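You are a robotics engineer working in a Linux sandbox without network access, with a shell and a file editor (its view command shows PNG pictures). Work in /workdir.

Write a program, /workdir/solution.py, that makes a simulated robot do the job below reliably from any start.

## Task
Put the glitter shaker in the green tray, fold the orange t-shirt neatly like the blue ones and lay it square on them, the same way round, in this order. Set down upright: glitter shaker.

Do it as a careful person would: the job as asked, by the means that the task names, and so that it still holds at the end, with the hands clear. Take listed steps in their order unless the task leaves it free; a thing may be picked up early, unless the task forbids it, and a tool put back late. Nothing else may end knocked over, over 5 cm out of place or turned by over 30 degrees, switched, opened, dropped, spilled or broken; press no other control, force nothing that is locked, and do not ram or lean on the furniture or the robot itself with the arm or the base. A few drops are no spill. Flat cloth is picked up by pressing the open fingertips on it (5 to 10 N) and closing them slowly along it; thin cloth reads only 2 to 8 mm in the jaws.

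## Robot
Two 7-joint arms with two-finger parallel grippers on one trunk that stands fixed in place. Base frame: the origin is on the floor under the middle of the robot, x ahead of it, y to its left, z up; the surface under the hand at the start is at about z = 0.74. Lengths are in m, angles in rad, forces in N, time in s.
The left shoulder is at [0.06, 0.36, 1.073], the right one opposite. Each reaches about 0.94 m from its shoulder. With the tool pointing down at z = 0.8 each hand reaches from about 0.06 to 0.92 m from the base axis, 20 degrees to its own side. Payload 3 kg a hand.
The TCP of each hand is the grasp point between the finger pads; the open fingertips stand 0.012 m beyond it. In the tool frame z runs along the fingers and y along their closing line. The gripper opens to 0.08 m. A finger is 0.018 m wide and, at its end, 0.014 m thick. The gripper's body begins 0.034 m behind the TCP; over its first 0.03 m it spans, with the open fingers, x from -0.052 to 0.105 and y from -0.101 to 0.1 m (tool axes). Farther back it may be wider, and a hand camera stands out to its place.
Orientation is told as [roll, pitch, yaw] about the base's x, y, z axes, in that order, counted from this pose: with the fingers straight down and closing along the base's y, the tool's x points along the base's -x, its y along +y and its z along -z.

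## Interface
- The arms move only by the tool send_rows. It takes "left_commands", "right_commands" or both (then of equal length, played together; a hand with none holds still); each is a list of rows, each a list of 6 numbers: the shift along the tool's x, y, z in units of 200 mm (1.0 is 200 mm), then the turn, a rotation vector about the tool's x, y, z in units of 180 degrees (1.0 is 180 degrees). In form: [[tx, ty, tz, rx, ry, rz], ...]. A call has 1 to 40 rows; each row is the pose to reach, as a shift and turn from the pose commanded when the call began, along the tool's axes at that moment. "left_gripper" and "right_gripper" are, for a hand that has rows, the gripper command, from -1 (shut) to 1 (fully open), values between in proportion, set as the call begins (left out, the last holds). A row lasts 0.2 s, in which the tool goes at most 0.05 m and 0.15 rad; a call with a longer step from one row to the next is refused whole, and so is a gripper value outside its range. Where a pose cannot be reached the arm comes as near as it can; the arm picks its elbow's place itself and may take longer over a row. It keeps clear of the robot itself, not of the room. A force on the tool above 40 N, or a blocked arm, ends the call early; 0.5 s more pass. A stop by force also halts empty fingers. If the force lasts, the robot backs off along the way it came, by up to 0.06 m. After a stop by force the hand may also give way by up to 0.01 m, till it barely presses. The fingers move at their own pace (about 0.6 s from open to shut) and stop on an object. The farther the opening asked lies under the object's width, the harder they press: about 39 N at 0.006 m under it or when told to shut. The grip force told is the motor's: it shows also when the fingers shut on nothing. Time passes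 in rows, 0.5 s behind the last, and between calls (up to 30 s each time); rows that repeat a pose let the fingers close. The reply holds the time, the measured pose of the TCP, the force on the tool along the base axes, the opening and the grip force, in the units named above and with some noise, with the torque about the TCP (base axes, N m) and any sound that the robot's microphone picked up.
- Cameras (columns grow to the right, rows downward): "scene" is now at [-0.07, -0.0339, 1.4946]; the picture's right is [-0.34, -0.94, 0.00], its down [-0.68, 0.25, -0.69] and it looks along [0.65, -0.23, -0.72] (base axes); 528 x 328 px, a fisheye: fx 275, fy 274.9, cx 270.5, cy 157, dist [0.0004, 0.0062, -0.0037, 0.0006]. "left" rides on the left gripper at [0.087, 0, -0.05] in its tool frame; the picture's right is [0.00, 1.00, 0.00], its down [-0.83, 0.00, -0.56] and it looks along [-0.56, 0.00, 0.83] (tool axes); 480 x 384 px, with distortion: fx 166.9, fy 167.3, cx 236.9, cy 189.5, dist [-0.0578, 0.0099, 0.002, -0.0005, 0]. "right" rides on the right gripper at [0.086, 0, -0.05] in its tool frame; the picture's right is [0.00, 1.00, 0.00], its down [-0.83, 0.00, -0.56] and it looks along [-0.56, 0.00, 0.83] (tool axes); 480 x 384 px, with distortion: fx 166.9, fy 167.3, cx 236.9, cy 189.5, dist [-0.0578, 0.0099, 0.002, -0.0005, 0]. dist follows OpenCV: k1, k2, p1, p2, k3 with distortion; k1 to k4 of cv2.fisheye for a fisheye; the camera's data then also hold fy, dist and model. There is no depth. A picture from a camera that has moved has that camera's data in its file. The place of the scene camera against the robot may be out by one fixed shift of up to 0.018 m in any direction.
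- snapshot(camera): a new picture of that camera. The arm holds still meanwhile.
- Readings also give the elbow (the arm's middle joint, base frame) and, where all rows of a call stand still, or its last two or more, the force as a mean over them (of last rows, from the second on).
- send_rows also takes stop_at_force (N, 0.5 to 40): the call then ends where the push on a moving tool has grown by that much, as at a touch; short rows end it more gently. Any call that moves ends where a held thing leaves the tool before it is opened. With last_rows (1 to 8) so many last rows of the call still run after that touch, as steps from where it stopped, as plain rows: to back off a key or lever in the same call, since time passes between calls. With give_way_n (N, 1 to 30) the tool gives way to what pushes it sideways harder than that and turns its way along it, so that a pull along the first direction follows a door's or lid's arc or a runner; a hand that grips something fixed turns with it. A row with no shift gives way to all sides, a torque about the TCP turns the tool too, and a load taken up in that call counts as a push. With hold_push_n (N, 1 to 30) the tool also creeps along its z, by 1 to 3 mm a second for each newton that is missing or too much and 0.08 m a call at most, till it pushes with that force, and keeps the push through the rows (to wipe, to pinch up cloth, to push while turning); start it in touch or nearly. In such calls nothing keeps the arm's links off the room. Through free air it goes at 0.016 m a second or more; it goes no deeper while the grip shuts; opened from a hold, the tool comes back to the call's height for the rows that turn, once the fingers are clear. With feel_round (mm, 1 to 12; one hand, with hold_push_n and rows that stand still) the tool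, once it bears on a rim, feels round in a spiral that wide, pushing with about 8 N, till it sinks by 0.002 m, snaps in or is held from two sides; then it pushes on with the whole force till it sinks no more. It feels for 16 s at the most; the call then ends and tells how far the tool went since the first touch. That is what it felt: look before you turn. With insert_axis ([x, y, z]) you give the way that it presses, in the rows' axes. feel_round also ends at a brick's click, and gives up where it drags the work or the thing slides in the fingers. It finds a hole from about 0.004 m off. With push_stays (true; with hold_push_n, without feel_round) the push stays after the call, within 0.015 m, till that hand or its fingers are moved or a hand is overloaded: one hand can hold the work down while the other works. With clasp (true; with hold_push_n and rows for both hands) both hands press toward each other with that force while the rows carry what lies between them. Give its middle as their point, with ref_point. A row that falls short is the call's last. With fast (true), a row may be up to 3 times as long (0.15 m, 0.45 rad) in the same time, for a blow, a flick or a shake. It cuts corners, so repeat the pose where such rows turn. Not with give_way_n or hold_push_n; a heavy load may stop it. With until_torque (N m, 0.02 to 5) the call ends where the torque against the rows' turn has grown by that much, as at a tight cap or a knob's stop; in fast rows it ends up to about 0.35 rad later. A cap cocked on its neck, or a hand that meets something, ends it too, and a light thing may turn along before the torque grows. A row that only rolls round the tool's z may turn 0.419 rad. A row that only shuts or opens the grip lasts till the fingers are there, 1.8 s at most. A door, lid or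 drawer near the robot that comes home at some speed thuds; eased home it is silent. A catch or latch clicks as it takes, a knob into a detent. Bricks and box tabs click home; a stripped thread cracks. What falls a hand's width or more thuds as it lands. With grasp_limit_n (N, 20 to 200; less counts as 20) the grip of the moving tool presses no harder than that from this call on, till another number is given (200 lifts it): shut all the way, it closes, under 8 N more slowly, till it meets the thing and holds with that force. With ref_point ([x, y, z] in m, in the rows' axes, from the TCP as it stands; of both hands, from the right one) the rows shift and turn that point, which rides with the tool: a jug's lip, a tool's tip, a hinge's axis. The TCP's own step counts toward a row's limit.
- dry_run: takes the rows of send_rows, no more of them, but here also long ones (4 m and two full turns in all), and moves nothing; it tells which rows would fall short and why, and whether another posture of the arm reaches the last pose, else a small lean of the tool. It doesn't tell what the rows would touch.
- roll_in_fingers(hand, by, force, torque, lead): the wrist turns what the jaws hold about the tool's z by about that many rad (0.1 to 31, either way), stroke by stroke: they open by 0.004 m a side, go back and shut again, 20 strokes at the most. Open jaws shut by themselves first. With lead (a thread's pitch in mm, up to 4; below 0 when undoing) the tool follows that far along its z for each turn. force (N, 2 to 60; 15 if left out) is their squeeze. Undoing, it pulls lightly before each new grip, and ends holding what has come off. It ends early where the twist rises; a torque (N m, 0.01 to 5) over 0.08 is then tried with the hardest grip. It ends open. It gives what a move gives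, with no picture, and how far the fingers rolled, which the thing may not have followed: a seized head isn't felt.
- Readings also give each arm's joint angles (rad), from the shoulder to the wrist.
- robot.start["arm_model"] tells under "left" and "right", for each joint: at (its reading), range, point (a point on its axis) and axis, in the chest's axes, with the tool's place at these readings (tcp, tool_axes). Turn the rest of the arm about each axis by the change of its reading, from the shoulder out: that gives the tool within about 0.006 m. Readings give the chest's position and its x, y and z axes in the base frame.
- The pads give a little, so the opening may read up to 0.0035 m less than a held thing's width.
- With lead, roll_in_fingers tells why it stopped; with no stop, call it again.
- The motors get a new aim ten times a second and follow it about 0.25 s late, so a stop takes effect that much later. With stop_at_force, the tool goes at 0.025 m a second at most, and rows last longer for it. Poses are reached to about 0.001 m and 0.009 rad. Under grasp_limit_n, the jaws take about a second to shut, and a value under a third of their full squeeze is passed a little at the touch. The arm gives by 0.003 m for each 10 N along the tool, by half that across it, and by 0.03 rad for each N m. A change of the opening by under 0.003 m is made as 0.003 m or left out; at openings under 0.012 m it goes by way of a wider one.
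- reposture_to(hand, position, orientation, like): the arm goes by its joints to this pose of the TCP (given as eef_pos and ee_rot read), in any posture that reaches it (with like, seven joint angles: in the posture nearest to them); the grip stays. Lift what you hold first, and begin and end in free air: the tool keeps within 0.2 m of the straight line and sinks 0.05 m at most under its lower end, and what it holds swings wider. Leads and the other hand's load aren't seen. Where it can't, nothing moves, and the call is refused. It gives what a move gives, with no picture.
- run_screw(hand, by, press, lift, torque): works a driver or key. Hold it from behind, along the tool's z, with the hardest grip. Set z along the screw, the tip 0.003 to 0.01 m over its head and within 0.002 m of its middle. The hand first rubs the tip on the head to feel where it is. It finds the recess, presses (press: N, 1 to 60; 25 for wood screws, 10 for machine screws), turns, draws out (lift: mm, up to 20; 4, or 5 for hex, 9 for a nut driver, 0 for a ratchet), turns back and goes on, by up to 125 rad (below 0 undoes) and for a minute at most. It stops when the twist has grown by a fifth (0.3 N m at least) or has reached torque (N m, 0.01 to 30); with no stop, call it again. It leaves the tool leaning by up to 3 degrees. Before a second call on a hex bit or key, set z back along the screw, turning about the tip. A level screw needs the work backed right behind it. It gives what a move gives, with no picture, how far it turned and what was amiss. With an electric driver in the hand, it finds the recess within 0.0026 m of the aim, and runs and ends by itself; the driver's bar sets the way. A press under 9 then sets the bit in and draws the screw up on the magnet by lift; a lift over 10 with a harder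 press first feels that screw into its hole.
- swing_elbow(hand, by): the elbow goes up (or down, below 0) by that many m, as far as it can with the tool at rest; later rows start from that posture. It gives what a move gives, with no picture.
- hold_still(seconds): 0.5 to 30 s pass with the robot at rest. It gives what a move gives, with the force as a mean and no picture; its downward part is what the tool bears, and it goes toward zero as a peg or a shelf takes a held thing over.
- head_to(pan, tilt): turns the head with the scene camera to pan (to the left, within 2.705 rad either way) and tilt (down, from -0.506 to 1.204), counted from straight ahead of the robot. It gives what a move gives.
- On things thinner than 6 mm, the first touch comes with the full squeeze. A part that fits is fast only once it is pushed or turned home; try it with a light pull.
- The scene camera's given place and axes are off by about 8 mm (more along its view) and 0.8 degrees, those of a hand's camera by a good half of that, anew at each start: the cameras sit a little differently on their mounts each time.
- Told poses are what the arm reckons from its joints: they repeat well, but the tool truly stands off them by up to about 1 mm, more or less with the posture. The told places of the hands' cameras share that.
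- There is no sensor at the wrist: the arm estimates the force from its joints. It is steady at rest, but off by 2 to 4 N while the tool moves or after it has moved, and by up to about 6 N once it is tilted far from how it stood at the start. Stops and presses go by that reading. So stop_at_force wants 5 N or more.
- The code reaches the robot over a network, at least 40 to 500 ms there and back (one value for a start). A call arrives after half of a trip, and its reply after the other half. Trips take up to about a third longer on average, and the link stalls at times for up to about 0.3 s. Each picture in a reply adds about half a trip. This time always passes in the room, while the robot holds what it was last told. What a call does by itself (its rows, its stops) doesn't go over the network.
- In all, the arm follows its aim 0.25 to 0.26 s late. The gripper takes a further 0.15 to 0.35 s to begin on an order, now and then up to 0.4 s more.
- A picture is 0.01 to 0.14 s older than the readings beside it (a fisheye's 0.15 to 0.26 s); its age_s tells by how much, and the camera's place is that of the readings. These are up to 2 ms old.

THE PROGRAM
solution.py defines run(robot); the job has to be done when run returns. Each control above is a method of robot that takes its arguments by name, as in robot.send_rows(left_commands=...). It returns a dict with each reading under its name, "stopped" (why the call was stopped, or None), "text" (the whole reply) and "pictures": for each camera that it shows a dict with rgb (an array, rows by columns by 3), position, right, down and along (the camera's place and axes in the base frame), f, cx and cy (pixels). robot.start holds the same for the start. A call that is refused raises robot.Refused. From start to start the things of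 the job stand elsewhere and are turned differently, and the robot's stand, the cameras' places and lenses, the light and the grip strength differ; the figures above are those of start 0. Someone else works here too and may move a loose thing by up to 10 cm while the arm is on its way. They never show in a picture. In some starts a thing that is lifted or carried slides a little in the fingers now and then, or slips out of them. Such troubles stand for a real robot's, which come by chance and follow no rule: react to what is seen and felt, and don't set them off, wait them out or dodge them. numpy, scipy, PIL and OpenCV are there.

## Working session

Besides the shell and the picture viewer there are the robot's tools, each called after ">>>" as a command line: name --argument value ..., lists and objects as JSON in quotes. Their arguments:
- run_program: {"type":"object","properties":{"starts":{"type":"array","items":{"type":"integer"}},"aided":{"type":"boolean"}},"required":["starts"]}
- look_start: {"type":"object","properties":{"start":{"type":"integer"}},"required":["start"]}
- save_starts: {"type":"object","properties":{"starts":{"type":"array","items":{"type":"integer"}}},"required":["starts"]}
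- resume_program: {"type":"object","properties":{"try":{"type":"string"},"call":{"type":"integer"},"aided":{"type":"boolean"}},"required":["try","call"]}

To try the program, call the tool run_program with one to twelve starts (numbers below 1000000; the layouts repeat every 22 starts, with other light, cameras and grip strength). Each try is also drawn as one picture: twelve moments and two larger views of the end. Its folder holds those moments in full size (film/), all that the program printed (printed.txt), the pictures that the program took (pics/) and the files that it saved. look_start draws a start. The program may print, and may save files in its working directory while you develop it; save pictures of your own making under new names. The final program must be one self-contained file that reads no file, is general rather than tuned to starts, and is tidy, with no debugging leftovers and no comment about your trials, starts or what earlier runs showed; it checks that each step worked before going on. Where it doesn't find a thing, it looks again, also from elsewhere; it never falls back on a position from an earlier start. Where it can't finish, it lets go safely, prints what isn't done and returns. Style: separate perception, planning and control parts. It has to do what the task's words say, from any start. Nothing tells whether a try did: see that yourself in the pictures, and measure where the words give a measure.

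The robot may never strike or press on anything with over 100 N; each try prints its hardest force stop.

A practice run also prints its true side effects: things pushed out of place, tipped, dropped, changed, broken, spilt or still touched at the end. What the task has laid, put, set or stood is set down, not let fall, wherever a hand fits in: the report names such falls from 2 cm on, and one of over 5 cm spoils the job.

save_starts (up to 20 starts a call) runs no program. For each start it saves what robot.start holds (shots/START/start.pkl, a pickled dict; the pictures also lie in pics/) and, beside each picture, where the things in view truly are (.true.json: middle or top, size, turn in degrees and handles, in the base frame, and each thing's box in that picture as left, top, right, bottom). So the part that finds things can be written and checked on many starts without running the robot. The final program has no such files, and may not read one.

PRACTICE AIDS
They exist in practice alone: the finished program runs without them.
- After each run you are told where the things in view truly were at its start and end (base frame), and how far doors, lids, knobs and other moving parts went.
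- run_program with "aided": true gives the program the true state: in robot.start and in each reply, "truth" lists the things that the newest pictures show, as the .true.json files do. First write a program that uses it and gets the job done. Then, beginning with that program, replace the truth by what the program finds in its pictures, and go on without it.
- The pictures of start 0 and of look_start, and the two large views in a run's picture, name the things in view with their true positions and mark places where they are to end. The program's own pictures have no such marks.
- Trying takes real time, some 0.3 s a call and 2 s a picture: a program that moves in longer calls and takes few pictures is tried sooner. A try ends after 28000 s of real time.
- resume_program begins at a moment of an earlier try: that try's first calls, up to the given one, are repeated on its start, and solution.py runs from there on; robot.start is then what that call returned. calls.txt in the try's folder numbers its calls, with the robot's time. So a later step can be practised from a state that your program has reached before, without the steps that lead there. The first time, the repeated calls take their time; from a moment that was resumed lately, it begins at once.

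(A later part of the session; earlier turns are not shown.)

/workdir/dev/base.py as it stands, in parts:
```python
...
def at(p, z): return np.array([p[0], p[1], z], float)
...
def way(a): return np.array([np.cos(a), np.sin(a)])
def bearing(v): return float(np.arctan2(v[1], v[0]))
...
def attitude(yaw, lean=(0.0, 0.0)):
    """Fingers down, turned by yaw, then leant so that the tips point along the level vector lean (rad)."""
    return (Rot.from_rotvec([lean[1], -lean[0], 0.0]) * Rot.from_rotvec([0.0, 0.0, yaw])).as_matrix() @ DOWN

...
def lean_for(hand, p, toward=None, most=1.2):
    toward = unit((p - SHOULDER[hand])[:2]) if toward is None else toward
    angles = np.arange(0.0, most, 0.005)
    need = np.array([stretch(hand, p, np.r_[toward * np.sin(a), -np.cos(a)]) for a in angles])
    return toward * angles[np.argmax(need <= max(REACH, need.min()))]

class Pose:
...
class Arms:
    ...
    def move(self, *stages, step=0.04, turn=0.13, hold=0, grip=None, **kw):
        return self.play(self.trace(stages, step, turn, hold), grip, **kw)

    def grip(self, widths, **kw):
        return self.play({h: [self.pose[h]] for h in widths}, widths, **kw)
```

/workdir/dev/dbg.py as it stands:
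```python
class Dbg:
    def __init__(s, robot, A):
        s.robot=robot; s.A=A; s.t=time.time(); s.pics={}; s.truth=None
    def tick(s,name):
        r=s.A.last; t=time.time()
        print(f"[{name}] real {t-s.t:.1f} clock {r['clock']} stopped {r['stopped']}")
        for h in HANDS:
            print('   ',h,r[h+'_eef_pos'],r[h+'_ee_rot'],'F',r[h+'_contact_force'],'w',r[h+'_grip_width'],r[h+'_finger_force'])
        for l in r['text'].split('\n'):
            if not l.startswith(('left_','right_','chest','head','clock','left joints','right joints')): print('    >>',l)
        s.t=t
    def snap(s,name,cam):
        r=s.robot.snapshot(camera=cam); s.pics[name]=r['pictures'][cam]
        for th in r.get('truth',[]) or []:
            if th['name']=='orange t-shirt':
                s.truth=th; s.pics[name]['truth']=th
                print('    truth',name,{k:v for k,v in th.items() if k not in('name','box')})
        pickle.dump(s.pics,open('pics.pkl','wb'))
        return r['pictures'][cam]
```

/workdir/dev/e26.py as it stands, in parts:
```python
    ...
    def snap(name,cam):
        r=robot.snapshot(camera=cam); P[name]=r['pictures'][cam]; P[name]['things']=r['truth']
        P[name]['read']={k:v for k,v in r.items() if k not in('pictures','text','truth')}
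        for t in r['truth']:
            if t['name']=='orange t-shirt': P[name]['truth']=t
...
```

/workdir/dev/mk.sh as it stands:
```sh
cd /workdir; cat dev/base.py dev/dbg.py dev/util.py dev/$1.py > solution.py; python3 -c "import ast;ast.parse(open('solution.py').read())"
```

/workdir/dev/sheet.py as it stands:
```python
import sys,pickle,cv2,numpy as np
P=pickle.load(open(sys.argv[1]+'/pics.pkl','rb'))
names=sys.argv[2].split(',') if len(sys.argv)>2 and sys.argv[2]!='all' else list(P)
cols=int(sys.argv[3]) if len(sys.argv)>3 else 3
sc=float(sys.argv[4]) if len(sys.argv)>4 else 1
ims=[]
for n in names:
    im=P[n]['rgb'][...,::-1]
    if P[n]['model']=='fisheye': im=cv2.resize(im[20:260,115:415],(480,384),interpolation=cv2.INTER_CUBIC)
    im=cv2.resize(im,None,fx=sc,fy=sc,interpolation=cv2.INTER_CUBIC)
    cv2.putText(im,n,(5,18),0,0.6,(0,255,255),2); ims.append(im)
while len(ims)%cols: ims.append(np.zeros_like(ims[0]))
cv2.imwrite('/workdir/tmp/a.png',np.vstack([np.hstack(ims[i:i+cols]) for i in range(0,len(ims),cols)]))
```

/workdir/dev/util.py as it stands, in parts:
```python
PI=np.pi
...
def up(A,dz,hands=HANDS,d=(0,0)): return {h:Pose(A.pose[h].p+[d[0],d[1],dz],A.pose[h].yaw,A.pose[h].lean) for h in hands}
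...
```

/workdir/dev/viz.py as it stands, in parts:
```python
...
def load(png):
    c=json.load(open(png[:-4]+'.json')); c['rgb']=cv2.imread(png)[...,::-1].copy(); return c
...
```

View /workdir/tmp/a.png

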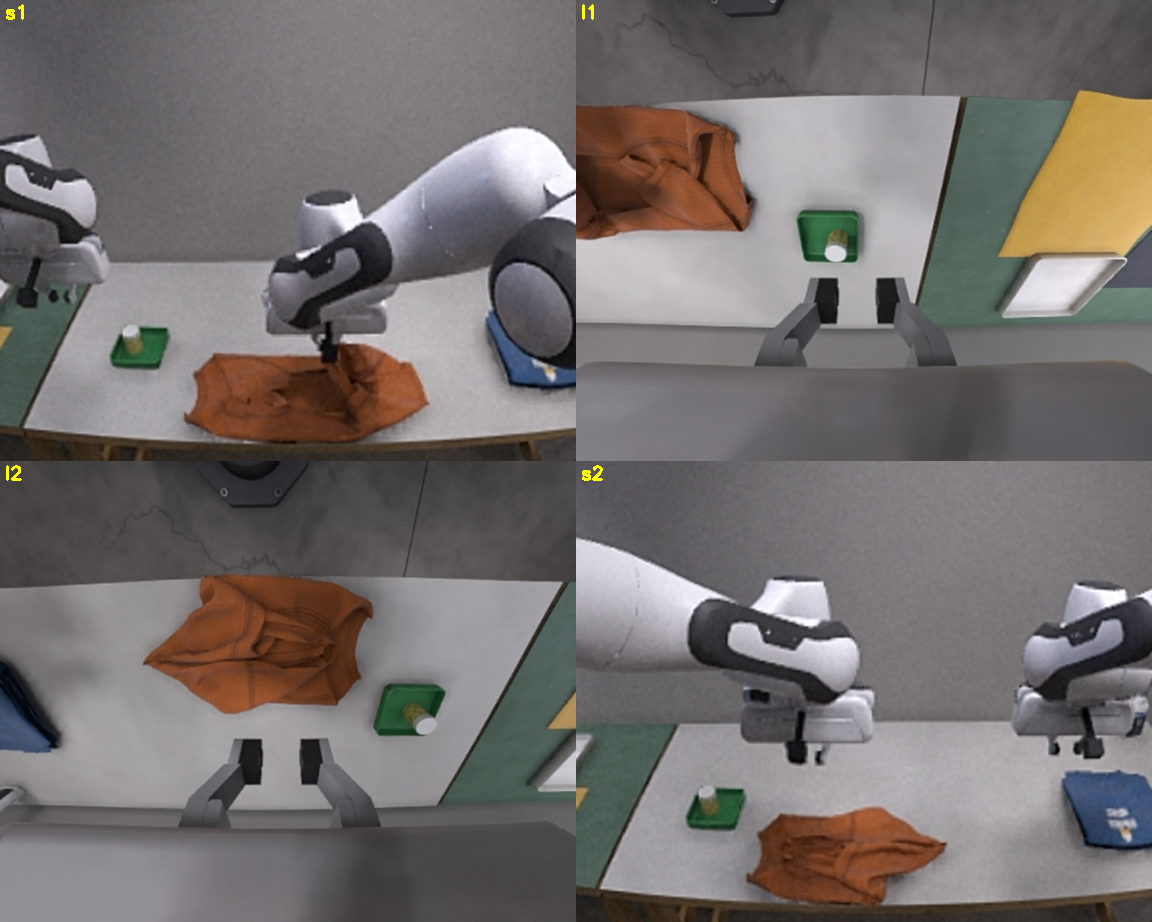

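```bash
cd /workdir; cat dev/e7.py dev/e9.py; cat > dev/pick.py <<'E'
import sys,pickle,cv2,numpy as np,glob
ims=[]
for it in sys.argv[1].split(','):
    r,n=it.split(':'); R=glob.glob('/workdir/runs/'+(r if '_' in r else r+'_*'))[0]; P=pickle.load(open(R+'/pics.pkl','rb'))
    im=P[n]['rgb'][...,::-1]
    if P[n]['model']=='fisheye': im=cv2.resize(im[20:260,115:415],(480,384),interpolation=cv2.INTER_CUBIC)
    sc=float(sys.argv[3]) if len(sys.argv)>3 else 1
    im=cv2.resize(im,None,fx=sc,fy=sc,interpolation=cv2.INTER_CUBIC); cv2.putText(im,it,(5,18),0,0.6,(0,255,255),2); ims.append(im)
cols=int(sys.argv[2])
while len(ims)%cols: ims.append(np.zeros_like(ims[0]))
cv2.imwrite('/workdir/tmp/a.png',np.vstack([np.hstack(ims[i:i+cols]) for i in range(0,len(ims),cols)]))
E
python3 -c "
import pickle;print(list(pickle.load(open('runs/017_start0/pics.pkl','rb'))))"; python3 dev/pick.py 007:s4,011:s0,011:r1,011:s3,011:s4,011:s5,013:s3,013:s4,013:l5 3
```

```text
def run(robot):
    A = Arms(robot); D=Dbg(robot,A)
    c=-0.05; s=0.24
    def two(x,z,**k): return dict(left=Pose([x,c+s,z],-PI/2),right=Pose([x,c-s,z],PI/2),**k)
    A.move(two(0.68,1.17),two(0.55,1.17,step=0.03),two(0.55,1.12,step=0.03),two(0.86,0.83))
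    D.tick('lay'); D.snap('s0','scene')
    A.move(dict(right=Pose([0.88,c-s+0.01,0.775],PI/2)))
    A.grip({'right':0.04}); D.tick('open')
    A.move(dict(right=Pose([0.86,c-s,0.88],PI/2)),dict(right=Pose([0.55,0.03,0.92],0)),grip={'right':0.03},step=0.048)
    D.tick('look'); D.snap('r1','right'); D.snap('s1','scene')
    oc=np.array(D.truth['own_corners'])[:,:2]
    hr,hl=oc[0],oc[1]; e=unit(hr-hl); n=np.array([-e[1],e[0]]); a=bearing(n)
    R=hl+0.016*e+0.012*n
    A.move(dict(right=Pose(at(R,0.79),a)),dict(right=Pose(at(R,0.7525),a),step=0.015)); D.tick('touch')
    D.snap('r2','right')
    A.grip({'right':0}); D.tick('shut')
    D.snap('r3','right')
    def side(x,z,dz=0.083,**k): return dict(left=Pose([x,0.16,z+dz],-PI/2),right=Pose([x,-0.205,z],PI/2),**k)
    A.move(dict(left=Pose([0.82,0.19,0.98],-PI/2),right=Pose([0.55,0.0,0.95],0.5)),
           dict(left=Pose([0.76,0.18,1.15],-PI/2),right=Pose([0.60,-0.13,1.08],1.1)),
           side(0.72,1.21),hold=2,step=0.045); D.tick('hang')
    D.snap('s3','scene')
    A.move(side(0.88,1.19),step=0.03); D.tick('far')
    D.snap('s4','scene')
    A.move(side(0.87,1.16),side(0.55,0.815)); D.tick('lay')
    D.snap('s5','scene'); D.snap('l5','left'); D.snap('r5','right')
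    A.move(dict(left=Pose([0.61,0.16,0.87],-PI/2),right=Pose([0.58,-0.205,0.80],PI/2)),
           dict(left=Pose([0.705,0.16,0.77],-PI/2),right=Pose([0.61,-0.205,0.765],PI/2)),step=0.03); D.tick('fold')
    A.grip({'left':0.04,'right':0.04})
    A.move(dict(left=Pose([0.705,0.16,0.87],-PI/2),right=Pose([0.61,-0.205,0.87],PI/2)),
           dict(left=Pose([0.62,0.05,1.05],0,[-0.3,0]),right=Pose([0.5,-0.4,1.05],PI/2)),step=0.048); D.tick('look')
    D.snap('l8','left'); D.snap('s8','scene')
def run(robot):
    A = Arms(robot); D=Dbg(robot,A)
    GC=np.array([0.385,0.255]); GB=np.array([0.012,0.158])
    span=np.linalg.norm(GC-GB); a0=np.arctan2(GC[1]-GB[1],GC[0]-GB[0])
    def hang(tau,x=0.72,z=1.30,**k):
        a=a0-tau
        return dict(left=Pose([x,0.17,z],-PI/2),right=Pose([x,0.17-span*np.cos(a),z-span*np.sin(a)],PI/2),**k)
    F=dict(O=np.array([0.62,-0.235]),eu=np.array([0.,1.]))
    def flat(q): eu=F['eu']; return F['O']+eu*q[0]+np.array([-eu[1],eu[0]])*q[1]
    def roll(tau,d,dz=0,**k):
        n=np.array([-np.sin(tau),np.cos(tau)])
        out={}
        for h,G,yaw in (('left',GC,-PI/2),('right',GB,PI/2)):
            hh=(G-np.array([0.235,d]))@n
            out[h]=Pose(at(flat(G-n*hh),0.745+hh+dz),yaw)
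        return dict(out,**k)
    T=np.radians(10)
    A.move(hang(np.radians(22),step=0.03),roll(T,-0.27,0.05,step=0.035,hold=2)); D.tick('start'); D.snap('s3','scene')
    A.move(roll(T,-0.22,0.03),roll(T,-0.05),roll(T/2,0.05),roll(0,0.105),step=0.04)
    A.move(dict(left=Pose(at(flat(GC),0.78),-PI/2),right=Pose(at(flat(GB),0.77),PI/2)),step=0.03)
    D.tick('laid'); D.snap('s4','scene'); D.snap('l4','left'); D.snap('r4','right')
    def frame():
        t=D.truth; N=np.array(t['neck'][:2]); Ac=np.array(t['own_corners'][0][:2])
        d=N-Ac; a=bearing(d)-np.arctan2(0.174,0.465); F['eu']=way(a); F['O']=N-0.465*F['eu']
        print('frame',F,np.linalg.norm(d))
    frame()
    def over(s,G2,sg,yaws,**k):
        out={}
        for h,G,yaw in zip(HANDS,G2,yaws):
            r=abs(G[1])-0.108
            out[h]=Pose(at(flat([G[0],sg*(0.108+r*np.cos(s))]),max(0.745+r*np.sin(s)*0.7,0.77)),yaw)
        return dict(out,**k)
    Y=(-PI/2,PI/2)
    A.move(*[over(s,(GC,GB),1,Y) for s in (0.7,1.3,1.9,2.4,2.8)],step=0.03); D.tick('fold')
    A.grip({'left':0.03,'right':0.03}); D.tick('open')
    A.move({h:Pose(A.pose[h].p+[0,0,0.08],A.pose[h].yaw) for h in HANDS},
           dict(left=Pose([0.66,0.12,1.0],0,[-0.1,0]),right=Pose([0.66,-0.3,1.0],0)),step=0.048); D.tick('look')
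    D.snap('l5','left'); D.snap('r5','right'); D.snap('s5','scene')
['s4', 'l4', 'l5', 'r5', 'l6', 'r6']
```

View /workdir/tmp/a.png

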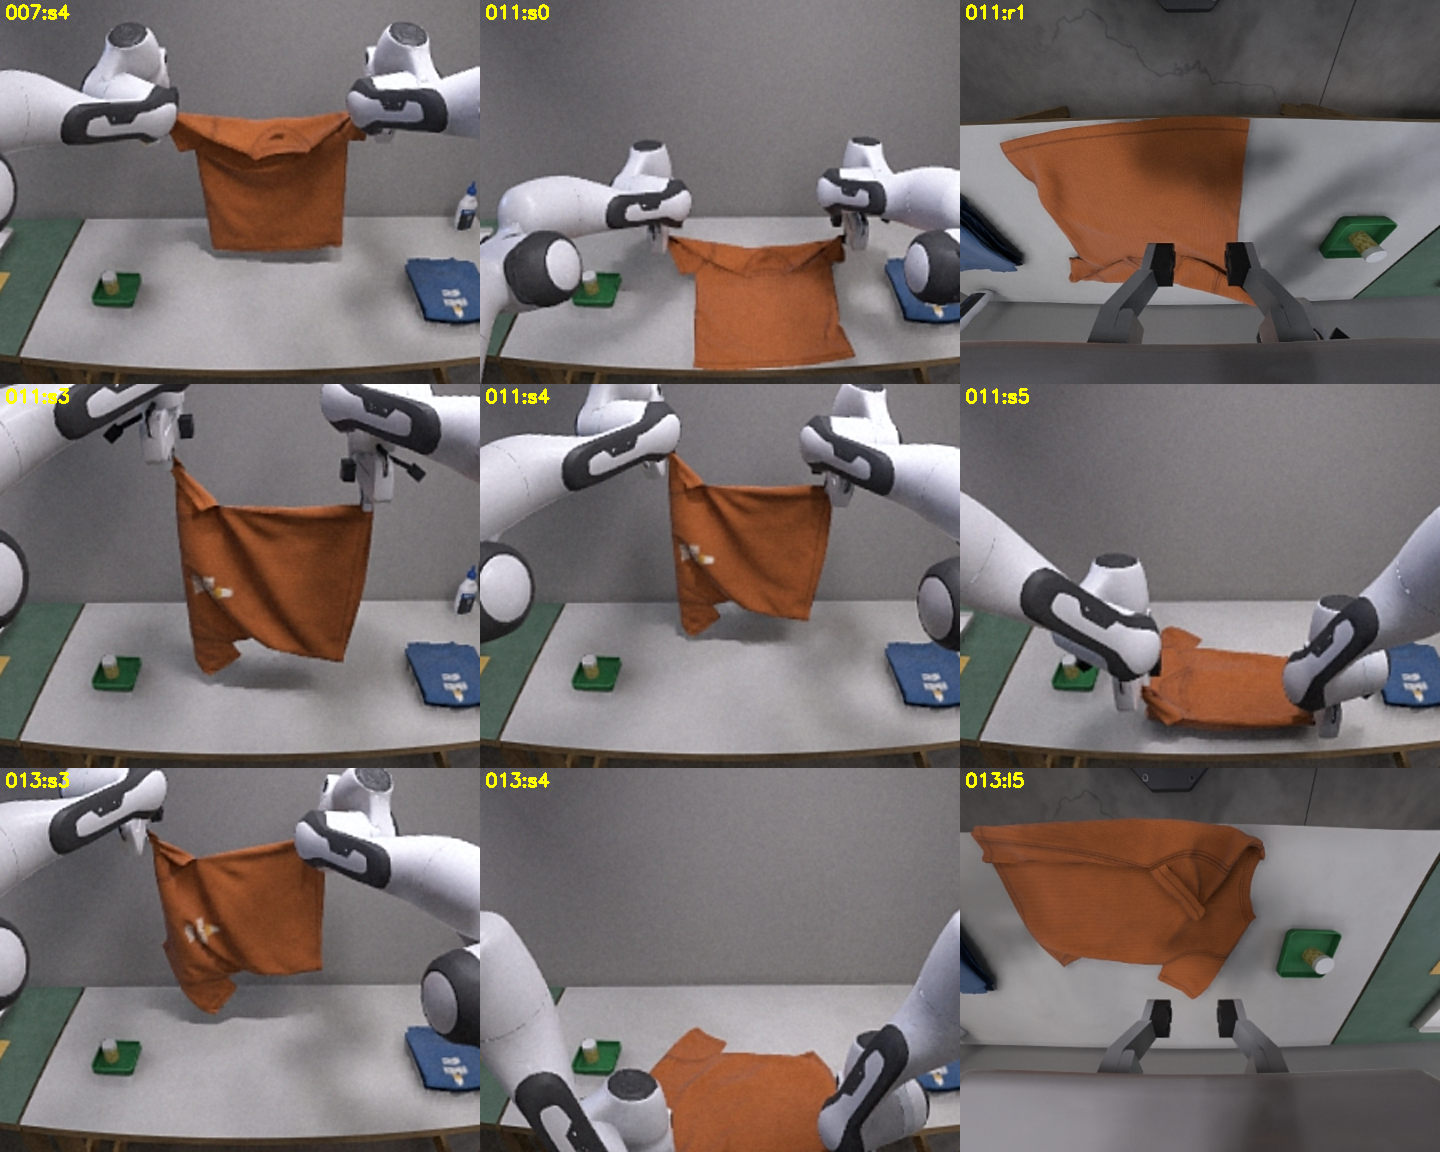

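```bash
cd /workdir; head -26 runs/007_start0/calls.txt | tr '\n' ';'; grep -h "hem\|end" runs/016_start0/printed.txt | cut -c1-330 | head -9; cat runs/019_start0/printed.txt | grep -v truth | cut -c1-250 | head -20
```

```text
1 1.5 s head_to;2 3.3 s send_rows;3 4.5 s send_rows;4 7.2 s send_rows;5 8.3 s send_rows;6 10.3 s send_rows;7 11.5 s send_rows;8 12.9 s send_rows;9 14.1 s send_rows;10 17.2 s send_rows;11 19.8 s send_rows;12 21.0 s send_rows;13 23.8 s send_rows;14 24.9 s send_rows;15 27.5 s send_rows;16 29.1 s send_rows;17 30.2 s send_rows;18 31.2 s send_rows;19 34.4 s send_rows;20 34.5 s snapshot;21 36.1 s send_rows;22 38.6 s send_rows;23 40.2 s send_rows;24 42.5 s send_rows;25 44.7 s send_rows;26 44.8 s snapshot;('hem', 0.0) 14 left hand would fall short: row 13, 14 (row 13: the arm would meet the other arm; short by 0.073 m and 0.0 rad; another posture of the arm reaches the last pose)
('hem', 0.15) 14 left hand would fall short: row 13, 14 (row 13: the arm would meet the other arm; short by 0.018 m and 0.0 rad; another posture of the arm reaches the last pose)
('hem', 0.3) 14 left hand would fall short: row 14 (row 14: the arm would meet the other arm; short by 0.073 m and 0.035 rad; another posture of the arm reaches the last pose)
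('end', 0.1, 0.3) 18 left hand would fall short: row 14, 15 (row 14: the arm would meet the other arm; short by 0.087 m and 0.035 rad; another posture of the arm reaches the last pose)
('end', 0.1, 0.5) 18 left hand would fall short: row 14, 15 (row 14: the arm would meet the other arm; short by 0.087 m and 0.035 rad; another posture of the arm reaches the last pose)
('end', 0.1, 0.8) 18 left hand would fall short: row 14, 15, 18 (row 14: the arm would meet the other arm; short by 0.087 m and 0.035 rad; another posture of the arm reaches the last pose)
('end', 0.2, 0.3) 19 right hand would fall short: row 18, 19 (row 18: joint 1, 2 at its end (1 is at the shoulder); short by 0.069 m and 0.07 rad; another posture of the arm reaches the last pose)
('end', 0.2, 0.5) 19 left hand would fall short: row 14, 15 (row 14: the arm would meet the other arm; short by 0.087 m and 0.035 rad; another posture of the arm reaches the last pose)
('end', 0.2, 0.8) 19 left hand would fall short: row 14, 18, 19 (row 14: the arm would meet the other arm; short by 0.014 m and 0.0 rad; another posture of the arm reaches the last pose) | right hand would fall short: row 19 (row 19: the arm would meet the other arm; short by 0.034 m and 0.017 rad; another posture of the 
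[touch] real 9.6 clock 118.5 stopped None
    left [0.7129, 0.1857, 0.7571] [0.004, -0.094, 3.14] F [-1.4, 0.4, 5.3] w 0.0365 0.1
    right [0.5418, 0.1817, 0.7577] [-0.002, -0.304, 0.005] F [0.0, -1.2, 6.8] w 0.0405 0.8
[shut] real 33.4 clock 124.3 stopped None
    left [0.7126, 0.1855, 0.7575] [0.005, -0.089, 3.138] F [-0.9, -0.5, 6.4] w 0.008 4.9
    right [0.5416, 0.1814, 0.7578] [0.002, -0.307, 0.0] F [1.4, -0.7, 7.9] w 0.004 38.9
[drag] real 20.7 clock 128.0 stopped None
    left [0.7166, 0.328, 0.9211] [-0.003, -0.094, 3.138] F [-1.6, -0.4, -1.1] w 0.0034 32.3
    right [0.5341, 0.3286, 0.9203] [0.0, -0.303, 0.002] F [0.9, -1.7, 0.0] w 0.004 39.2
hem 0.045500000000000006
CUT None ['right hand out of reach, approached as far as the arm can: row 4 (row 4: the arm would meet the other arm; short by 0.008 m and 0.0 rad)']
[fold] real 18.9 clock 131.7 stopped None
    left [0.7169, 0.2399, 0.9333] [0.003, 0.0, 3.138] F [-2.1, 0.8, -1.2] w 0.0034 32.5
    right [0.5345, 0.2464, 0.932] [0.0, -0.303, 0.002] F [1.6, 0.9, 0.6] w 0.004 39.4
    >> right hand out of reach, approached as far as the arm can: row 4 (row 4: the arm would meet the other arm; short by 0.008 m and 0.0 rad)
CUT None ['left hand out of reach, approached as far as the arm can: row 6 (row 6: the arm would meet the other arm; short by 0.032 m and 0.0 rad)']
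[look] real 17.1 clock 136.5 stopped None
    left [0.7161, 0.0816, 0.818] [0.0, 0.005, 3.14] F [-1.6, 0.5, -0.1] w 0.0205 0.1
    right [0.5362, 0.058, 0.8001] [0.0, -0.303, 0.002] F [0.6, -0.3, 0.1] w 0.0199 0.1
    >> left hand out of reach, approached as far as the arm can: row 6 (row 6: the arm would meet the other arm; short by 0.032 m and 0.0 rad)
```

```bash
cd /workdir; cat > dev/e28.py <<'E'
def run(robot):
    A = Arms(robot); D=Dbg(robot,A)
    S=np.array([0.674,0.079]); R=np.array([0.678,-0.200])
    def two(l,r,**k): return dict(left=Pose(l,0.0),right=Pose(r,PI/2),**k)
    A.move(two(at(S,0.86),at(R,0.86)),step=0.048,grip={'left':0.04,'right':0.052})
    if not A.move(two(at(S,0.757),at(R,0.7535)),step=0.02): return
    D.tick('touch'); A.grip({'left':0,'right':0}); D.tick('shut'); D.snap('l1','left')
    def hang(x,z,dz=0.075,**k): return dict(left=Pose([x,0.06,z],-0.3),right=Pose([x,0.06-0.345,z-dz],PI/2),**k)
    if not A.move(two(at(S,0.86),at(R,0.86)),hang(0.68,1.0,0.03),hang(0.70,1.24),step=0.04,hold=2): return
    D.tick('hang'); D.snap('s2','scene')
    if not A.move(hang(0.85,1.21),hang(0.84,1.17),step=0.03): return
    D.snap('s3','scene')
    if not A.move(hang(0.74,1.09),hang(0.50,0.87,0.06),hang(0.41,0.79,0.01),step=0.04): return
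    D.tick('laid'); D.snap('s4','scene'); D.snap('l4','left'); D.snap('r4','right')
E
bash dev/mk.sh e28
```

```text
(no output)
```

>>> resume_program --try "007_start0" --call 18 --aided true

```text
start 0: the program ran to its end; ended at 51 s after 12 calls; force stops 0; side effects: hs tee is still touched; picture: runs/033_start0/film.png
truly, at the start (base frame, m): glitter shaker middle [0.706, -0.282, 0.766], turned 119.0 degrees; green tray top [0.74, 0.353, 0.744], turned -93.0 degrees; orange t-shirt middle [0.704, 0.06, 0.75], its own corners (two of the hem, then the upper outer ends) [[0.644, 0.157, 0.767], [0.622, 0.117, 0.742], [0.71, 0.245, 0.758], [0.664, -0.209, 0.741]], the middle of its top edge [0.67, -0.019, 0.772], 42% lying open; small tray middle [0.74, 0.353, 0.752], turned -93.0 degrees
truly, at the end (base frame, m): orange t-shirt middle [0.475, -0.033, 0.755], its own corners (two of the hem, then the upper outer ends) [[0.414, 0.1, 0.738], [0.601, 0.096, 0.742], [0.523, 0.108, 0.748], [0.41, -0.287, 0.774]], the middle of its top edge [0.393, -0.034, 0.781], 29% lying open; folded blue t-shirt middle [0.719, -0.49, 0.771], turned -92.0 degrees
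.6786, -0.2002, 0.7559] [-0.009, 0.002, 1.571] F [0.6, -1.1, 7.7] w 0.0046 39.4
    truth l1 {'centre': [0.701, 0.058, 0.749], 'corners': [[0.803, 0.217, 0.767], [0.58, 0.214, 0.76], [0.681, -0.221, 0.745], [0.689, -0.213, 0.741]], 'top_z': 0.782, 'own_corners': [[0.651, 0.123, 0.782], [0.622, 0.108, 0.741], [0.7, 0.233, 0.758], [0.678, -0.204, 0.749]], 'lies_open': 0.39, 'neck': [0.661, -0.007, 0.769]}
[hang] real 28.7 clock 44.5 stopped None
    left [0.6982, 0.0555, 1.2402] [-0.023, -0.082, -0.304] F [-0.7, -9.5, -3.3] w 0.0068 19.9
    right [0.6992, -0.2807, 1.1667] [-0.002, -0.005, 1.576] F [0.4, 7.7, 1.9] w 0.0046 39.4
    truth s2 {'centre': [0.712, -0.017, 1.129], 'corners': [[0.782, 0.111, 1.081], [0.647, 0.115, 0.939], [0.702, -0.301, 1.155], [0.702, -0.301, 1.155]], 'top_z': 1.244, 'own_corners': [[0.679, 0.1, 1.182], [0.647, 0.115, 0.939], [0.709, 0.103, 1.08], [0.699, -0.285, 1.16]], 'lies_open': 0.16, 'neck': [0.681, -0.036, 1.211]}
    truth s3 {'centre': [0.857, -0.02, 1.064], 'corners': [[0.809, 0.093, 0.879], [0.842, -0.3, 1.096], [0.843, -0.301, 1.086], [0.934, 0.094, 1.011]], 'top_z': 1.181, 'own_corners': [[0.831, 0.09, 1.104], [0.819, 0.089, 0.86], [0.838, 0.092, 1.021], [0.839, -0.285, 1.091]], 'lies_open': 0.14, 'neck': [0.824, -0.037, 1.138]}
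[laid] real 48.0 clock 50.9 stopped None
    left [0.4107, 0.0568, 0.7925] [-0.004, -0.009, -0.303] F [-0.5, -7.8, 0.0] w 0.0067 18.7
    right [0.4104, -0.2831, 0.7808] [-0.005, 0.0, 1.573] F [0.3, 7.8, 1.0] w 0.0046 39.1
    truth s4 {'centre': [0.475, -0.033, 0.755], 'corners': [[0.414, 0.1, 0.738], [0.392, -0.199, 0.759], [0.413, -0.304, 0.769], [0.647, -0.006, 0.753]], 'top_z': 0.796, 'own_corners': [[0.414, 0.1, 0.738], [0.601, 0.096, 0.742], [0.523, 0.108, 0.748], [0.41, -0.287, 0.774]], 'lies_open': 0.29, 'neck': [0.393, -0.034, 0.782]}
    truth l4 {'centre': [0.475, -0.033, 0.755], 'corners': [[0.414, 0.1, 0.738], [0.392, -0.199, 0.759], [0.413, -0.304, 0.769], [0.647, -0.006, 0.753]], 'top_z': 0.795, 'own_corners': [[0.414, 0.1, 0.738], [0.601, 0.096, 0.742], [0.523, 0.108, 0.748], [0.41, -0.287, 0.774]], 'lies_open': 0.29, 'neck': [0.393, -0.034, 0.781]}
    truth r4 {'centre': [0.475, -0.033, 0.755], 'corners': [[0.414, 0.101, 0.738], [0.392, -0.199, 0.759], [0.413, -0.304, 0.769], [0.647, -0.006, 0.753]], 'top_z': 0.795, 'own_corners': [[0.414, 0.101, 0.738], [0.601, 0.096, 0.742], [0.523, 0.108, 0.748], [0.41, -0.287, 0.774]], 'lies_open': 0.29, 'neck': [0.393, -0.034, 0.781]}
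```

```bash
cd /workdir; python3 dev/sheet.py runs/033_start0 all 3; tail -13 runs/033_start0/calls.txt | tr '\n' ';'
```

```text
18 31.2 s send_rows;19 33.2 s send_rows;20 35.0 s send_rows;21 40.6 s send_rows;22 40.6 s snapshot;23 44.5 s send_rows;24 44.6 s snapshot;25 46.8 s send_rows;26 46.9 s snapshot;27 50.9 s send_rows;28 51.0 s snapshot;29 51.1 s snapshot;30 51.2 s snapshot;
```

View /workdir/tmp/a.png

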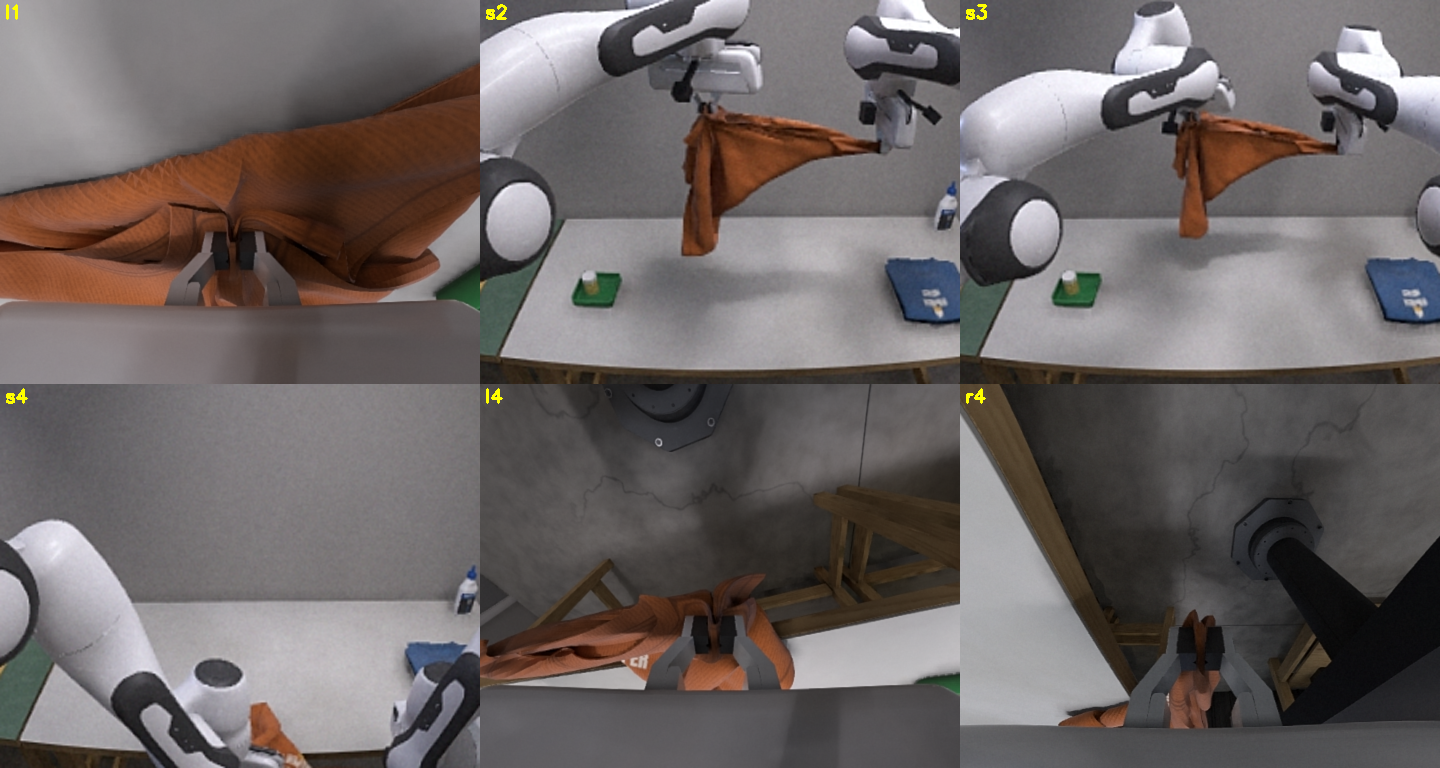

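```bash
cd /workdir; cat >> dev/util.py <<'E'
def drop(yaw,lean,w):
    Q=attitude(yaw,lean); return abs(Q[2,0])*0.009+abs(Q[2,1])*(w/2+0.014)-Q[2,2]*0.012
def on(h,p,yaw,w,dz=0.0,lean=None):
    lean=lean_for(h,at(p,0.755)) if lean is None else np.array(lean,float)
    return Pose(at(p,0.7415+drop(yaw,lean,w)+dz),yaw,lean)
E
cat > dev/e29.py <<'E'
def run(robot):
    A = Arms(robot); D=Dbg(robot,A)
    h0=np.array([0.618,-0.235]); h1=np.array([0.565,-0.13]); T=np.radians(60)
    def two(s,dz=0,**k):
        th=T*s; h=h0+(h1-h0)*s**1.3; e=way(PI/2-th)
        return dict(left=on('left',h+0.265*e,-PI/2-th,0.03,dz),right=on('right',h+0.03*e,PI/2-th,0.03,dz,e*0.1),**k)
    A.move(two(0,0.07),step=0.048,grip={'left':0.03,'right':0.03})
    A.move(two(0),step=0.02); D.tick('touch')
    ok=A.move(*[two(s) for s in np.arange(1,11)/10],step=0.02); D.tick('turn')
    A.move(up(A,0.08),dict(right=Pose([0.55,-0.4,0.95],PI/2),left=Pose([0.68,0.0,1.02],0,[0,0])),step=0.048)
    D.snap('l1','left'); t=D.truth
    N=np.array(t['neck'][:2]); q=sorted([np.array(c[:2]) for c in t['corners']],key=lambda p:-np.linalg.norm(p-N))[:2]; hem=(q[0]+q[1])/2
    a=bearing(N-hem); e=way(a); n=way(a+PI/2); print(N,hem,np.degrees(a),np.linalg.norm(hem-N))
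    def pair(c,z,hs=0.078,**k):
        l=at(c+n*hs,z); r=at(c-n*hs,z)
        return dict(left=Pose(l,a-PI/2,lean_for('left',l)-n*0.08),right=Pose(r,a+PI/2),**k)
    g=hem+e*0.012
    A.move(dict(left=pair(g,0.88)['left']),pair(g,0.84),step=0.048,grip={'left':0.04,'right':0.04})
    if not A.move(pair(g,0.754),step=0.02): return
    D.tick('touch')
    A.grip({'left':0,'right':0}); D.tick('shut'); D.snap('l2','left'); D.snap('r2','right')
    cr=hem+e*0.01; r=0.205
    if not A.move(pair(g-0.02*e,0.785),pair(cr-0.2*e,0.81),step=0.03): return
    D.tick('drag'); D.snap('s2','scene')
    if not A.move(*[pair(cr-e*r*np.cos(s),0.757+r*np.sin(s)*0.75) for s in (0.7,1.1,1.5,1.9,2.3,2.7)],pair(cr+e*0.21,0.775),step=0.03): return
    D.tick('fold'); D.snap('s3','scene')
    A.grip({'left':0.03,'right':0.03})
    A.move(pair(cr+e*0.225,0.785),pair(cr+e*0.22,0.86),dict(left=Pose([0.62,-0.03,1.0],0),right=Pose([0.66,-0.45,1.0],0)),step=0.04); D.tick('look')
    D.snap('l4','left')
E
bash dev/mk.sh e29
```

```text
(no output)
```

>>> resume_program --try "018_start0" --call 53 --aided true

```text
start 0: the program ran to its end; ended at 135 s after 11 calls; force stops 0; side effects: hs tee is still touched; picture: runs/034_start0/film.png
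truly, at the start (base frame, m): glitter shaker middle [0.706, -0.282, 0.766], turned 119.0 degrees; green tray top [0.74, 0.353, 0.744], turned -93.0 degrees; orange t-shirt middle [0.704, 0.06, 0.75], its own corners (two of the hem, then the upper outer ends) [[0.644, 0.157, 0.767], [0.622, 0.117, 0.742], [0.71, 0.245, 0.758], [0.664, -0.209, 0.741]], the middle of its top edge [0.67, -0.019, 0.772], 42% lying open; small tray middle [0.74, 0.353, 0.752], turned -93.0 degrees
truly, at the end (base frame, m): orange t-shirt middle [0.677, -0.081, 0.751], its own corners (two of the hem, then the upper outer ends) [[0.567, -0.3, 0.773], [0.439, -0.144, 0.795], [0.788, -0.051, 0.758], [0.75, 0.003, 0.765]], the middle of its top edge [0.841, 0.046, 0.742], 53% lying open; folded blue t-shirt middle [0.719, -0.49, 0.771], turned -92.0 degrees; folded blue t-shirt middle [0.728, -0.501, 0.75], turned -95.0 degrees
[touch] real 11.2 clock 114.8 stopped None
    left [0.6195, 0.0292, 0.7553] [0.005, -0.003, -1.576] F [-0.8, 0.0, 2.5] w 0.0298 0.0
    right [0.6193, -0.2055, 0.7556] [-0.003, -0.098, 1.571] F [0.0, -0.9, 3.5] w 0.0304 0.1
[turn] real 16.6 clock 118.2 stopped None
    left [0.7949, 0.0012, 0.7602] [0.154, 0.106, -2.614] F [-1.0, 1.0, 0.9] w 0.0298 0.1
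    right [0.5915, -0.116, 0.7554] [-0.002, -0.105, 0.529] F [2.2, -1.6, 5.5] w 0.0304 0.1
    truth l1 {'centre': [0.764, 0.01, 0.75], 'corners': [[0.855, 0.208, 0.742], [0.499, -0.048, 0.746], [0.691, -0.24, 0.742], [0.966, 0.071, 0.753]], 'top_z': 0.781, 'own_corners': [[0.644, -0.223, 0.742], [0.514, -0.054, 0.75], [0.87, 0.053, 0.759], [0.823, 0.096, 0.766]], 'lies_open': 0.55, 'neck': [0.891, 0.159, 0.742]}
[0.891 0.159] [ 0.595 -0.144] 45.66953622798762 0.42358588267315994
[touch] real 18.0 clock 129.7 stopped None
    left [0.5488, -0.0817, 0.7567] [0.009, -0.086, -0.78] F [-1.5, 1.5, 5.3] w 0.0397 0.1
    right [0.6605, -0.1904, 0.7557] [-0.005, 0.004, 2.37] F [-1.6, -1.9, 7.6] w 0.0403 0.0
[shut] real 15.5 clock 132.4 stopped None
    left [0.5486, -0.082, 0.757] [0.005, -0.091, -0.777] F [0.3, 0.7, 6.3] w 0.0025 38.8
    right [0.66, -0.1901, 0.7563] [-0.009, 0.003, 2.372] F [-0.2, 0.2, 5.5] w 0.0036 38.8
    truth l2 {'centre': [0.757, 0.004, 0.749], 'corners': [[0.856, 0.202, 0.75], [0.497, -0.072, 0.749], [0.674, -0.243, 0.742], [0.963, 0.052, 0.754]], 'top_z': 0.779, 'own_corners': [[0.654, -0.213, 0.742], [0.514, -0.067, 0.762], [0.864, 0.044, 0.759], [0.82, 0.092, 0.765]], 'lies_open': 0.54, 'neck': [0.898, 0.147, 0.742]}
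    truth r2 {'centre': [0.757, 0.004, 0.749], 'corners': [[0.856, 0.202, 0.75], [0.497, -0.072, 0.749], [0.674, -0.243, 0.742], [0.963, 0.052, 0.754]], 'top_z': 0.779, 'own_corners': [[0.654, -0.213, 0.742], [0.514, -0.067, 0.762], [0.864, 0.044, 0.759], [0.82, 0.092, 0.765]], 'lies_open': 0.54, 'neck': [0.898, 0.147, 0.742]}
CUT None ['left hand out of reach, approached as far as the arm can: row 6 (row 6: the arm would meet the other arm; short by 0.02 m and 0.0 rad)']
```

```bash
cd /workdir; grep -v truth runs/034_start0/printed.txt | cut -c1-170 | head -16; python3 dev/sheet.py runs/034_start0 all 3; tail -4 runs/034_start0/calls.txt | tr '\n' ';'
```

```text
[touch] real 11.2 clock 114.8 stopped None
    left [0.6195, 0.0292, 0.7553] [0.005, -0.003, -1.576] F [-0.8, 0.0, 2.5] w 0.0298 0.0
    right [0.6193, -0.2055, 0.7556] [-0.003, -0.098, 1.571] F [0.0, -0.9, 3.5] w 0.0304 0.1
[turn] real 16.6 clock 118.2 stopped None
    left [0.7949, 0.0012, 0.7602] [0.154, 0.106, -2.614] F [-1.0, 1.0, 0.9] w 0.0298 0.1
    right [0.5915, -0.116, 0.7554] [-0.002, -0.105, 0.529] F [2.2, -1.6, 5.5] w 0.0304 0.1
[0.891 0.159] [ 0.595 -0.144] 45.66953622798762 0.42358588267315994
[touch] real 18.0 clock 129.7 stopped None
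    left [0.5488, -0.0817, 0.7567] [0.009, -0.086, -0.78] F [-1.5, 1.5, 5.3] w 0.0397 0.1
    right [0.6605, -0.1904, 0.7557] [-0.005, 0.004, 2.37] F [-1.6, -1.9, 7.6] w 0.0403 0.0
[shut] real 15.5 clock 132.4 stopped None
    left [0.5486, -0.082, 0.757] [0.005, -0.091, -0.777] F [0.3, 0.7, 6.3] w 0.0025 38.8
    right [0.66, -0.1901, 0.7563] [-0.009, 0.003, 2.372] F [-0.2, 0.2, 5.5] w 0.0036 38.8
CUT None ['left hand out of reach, approached as far as the arm can: row 6 (row 6: the arm would meet the other arm; short by 0.02 m and 0.0 rad)']
61 132.4 s send_rows;62 132.5 s snapshot;63 132.6 s snapshot;64 134.6 s send_rows;
```

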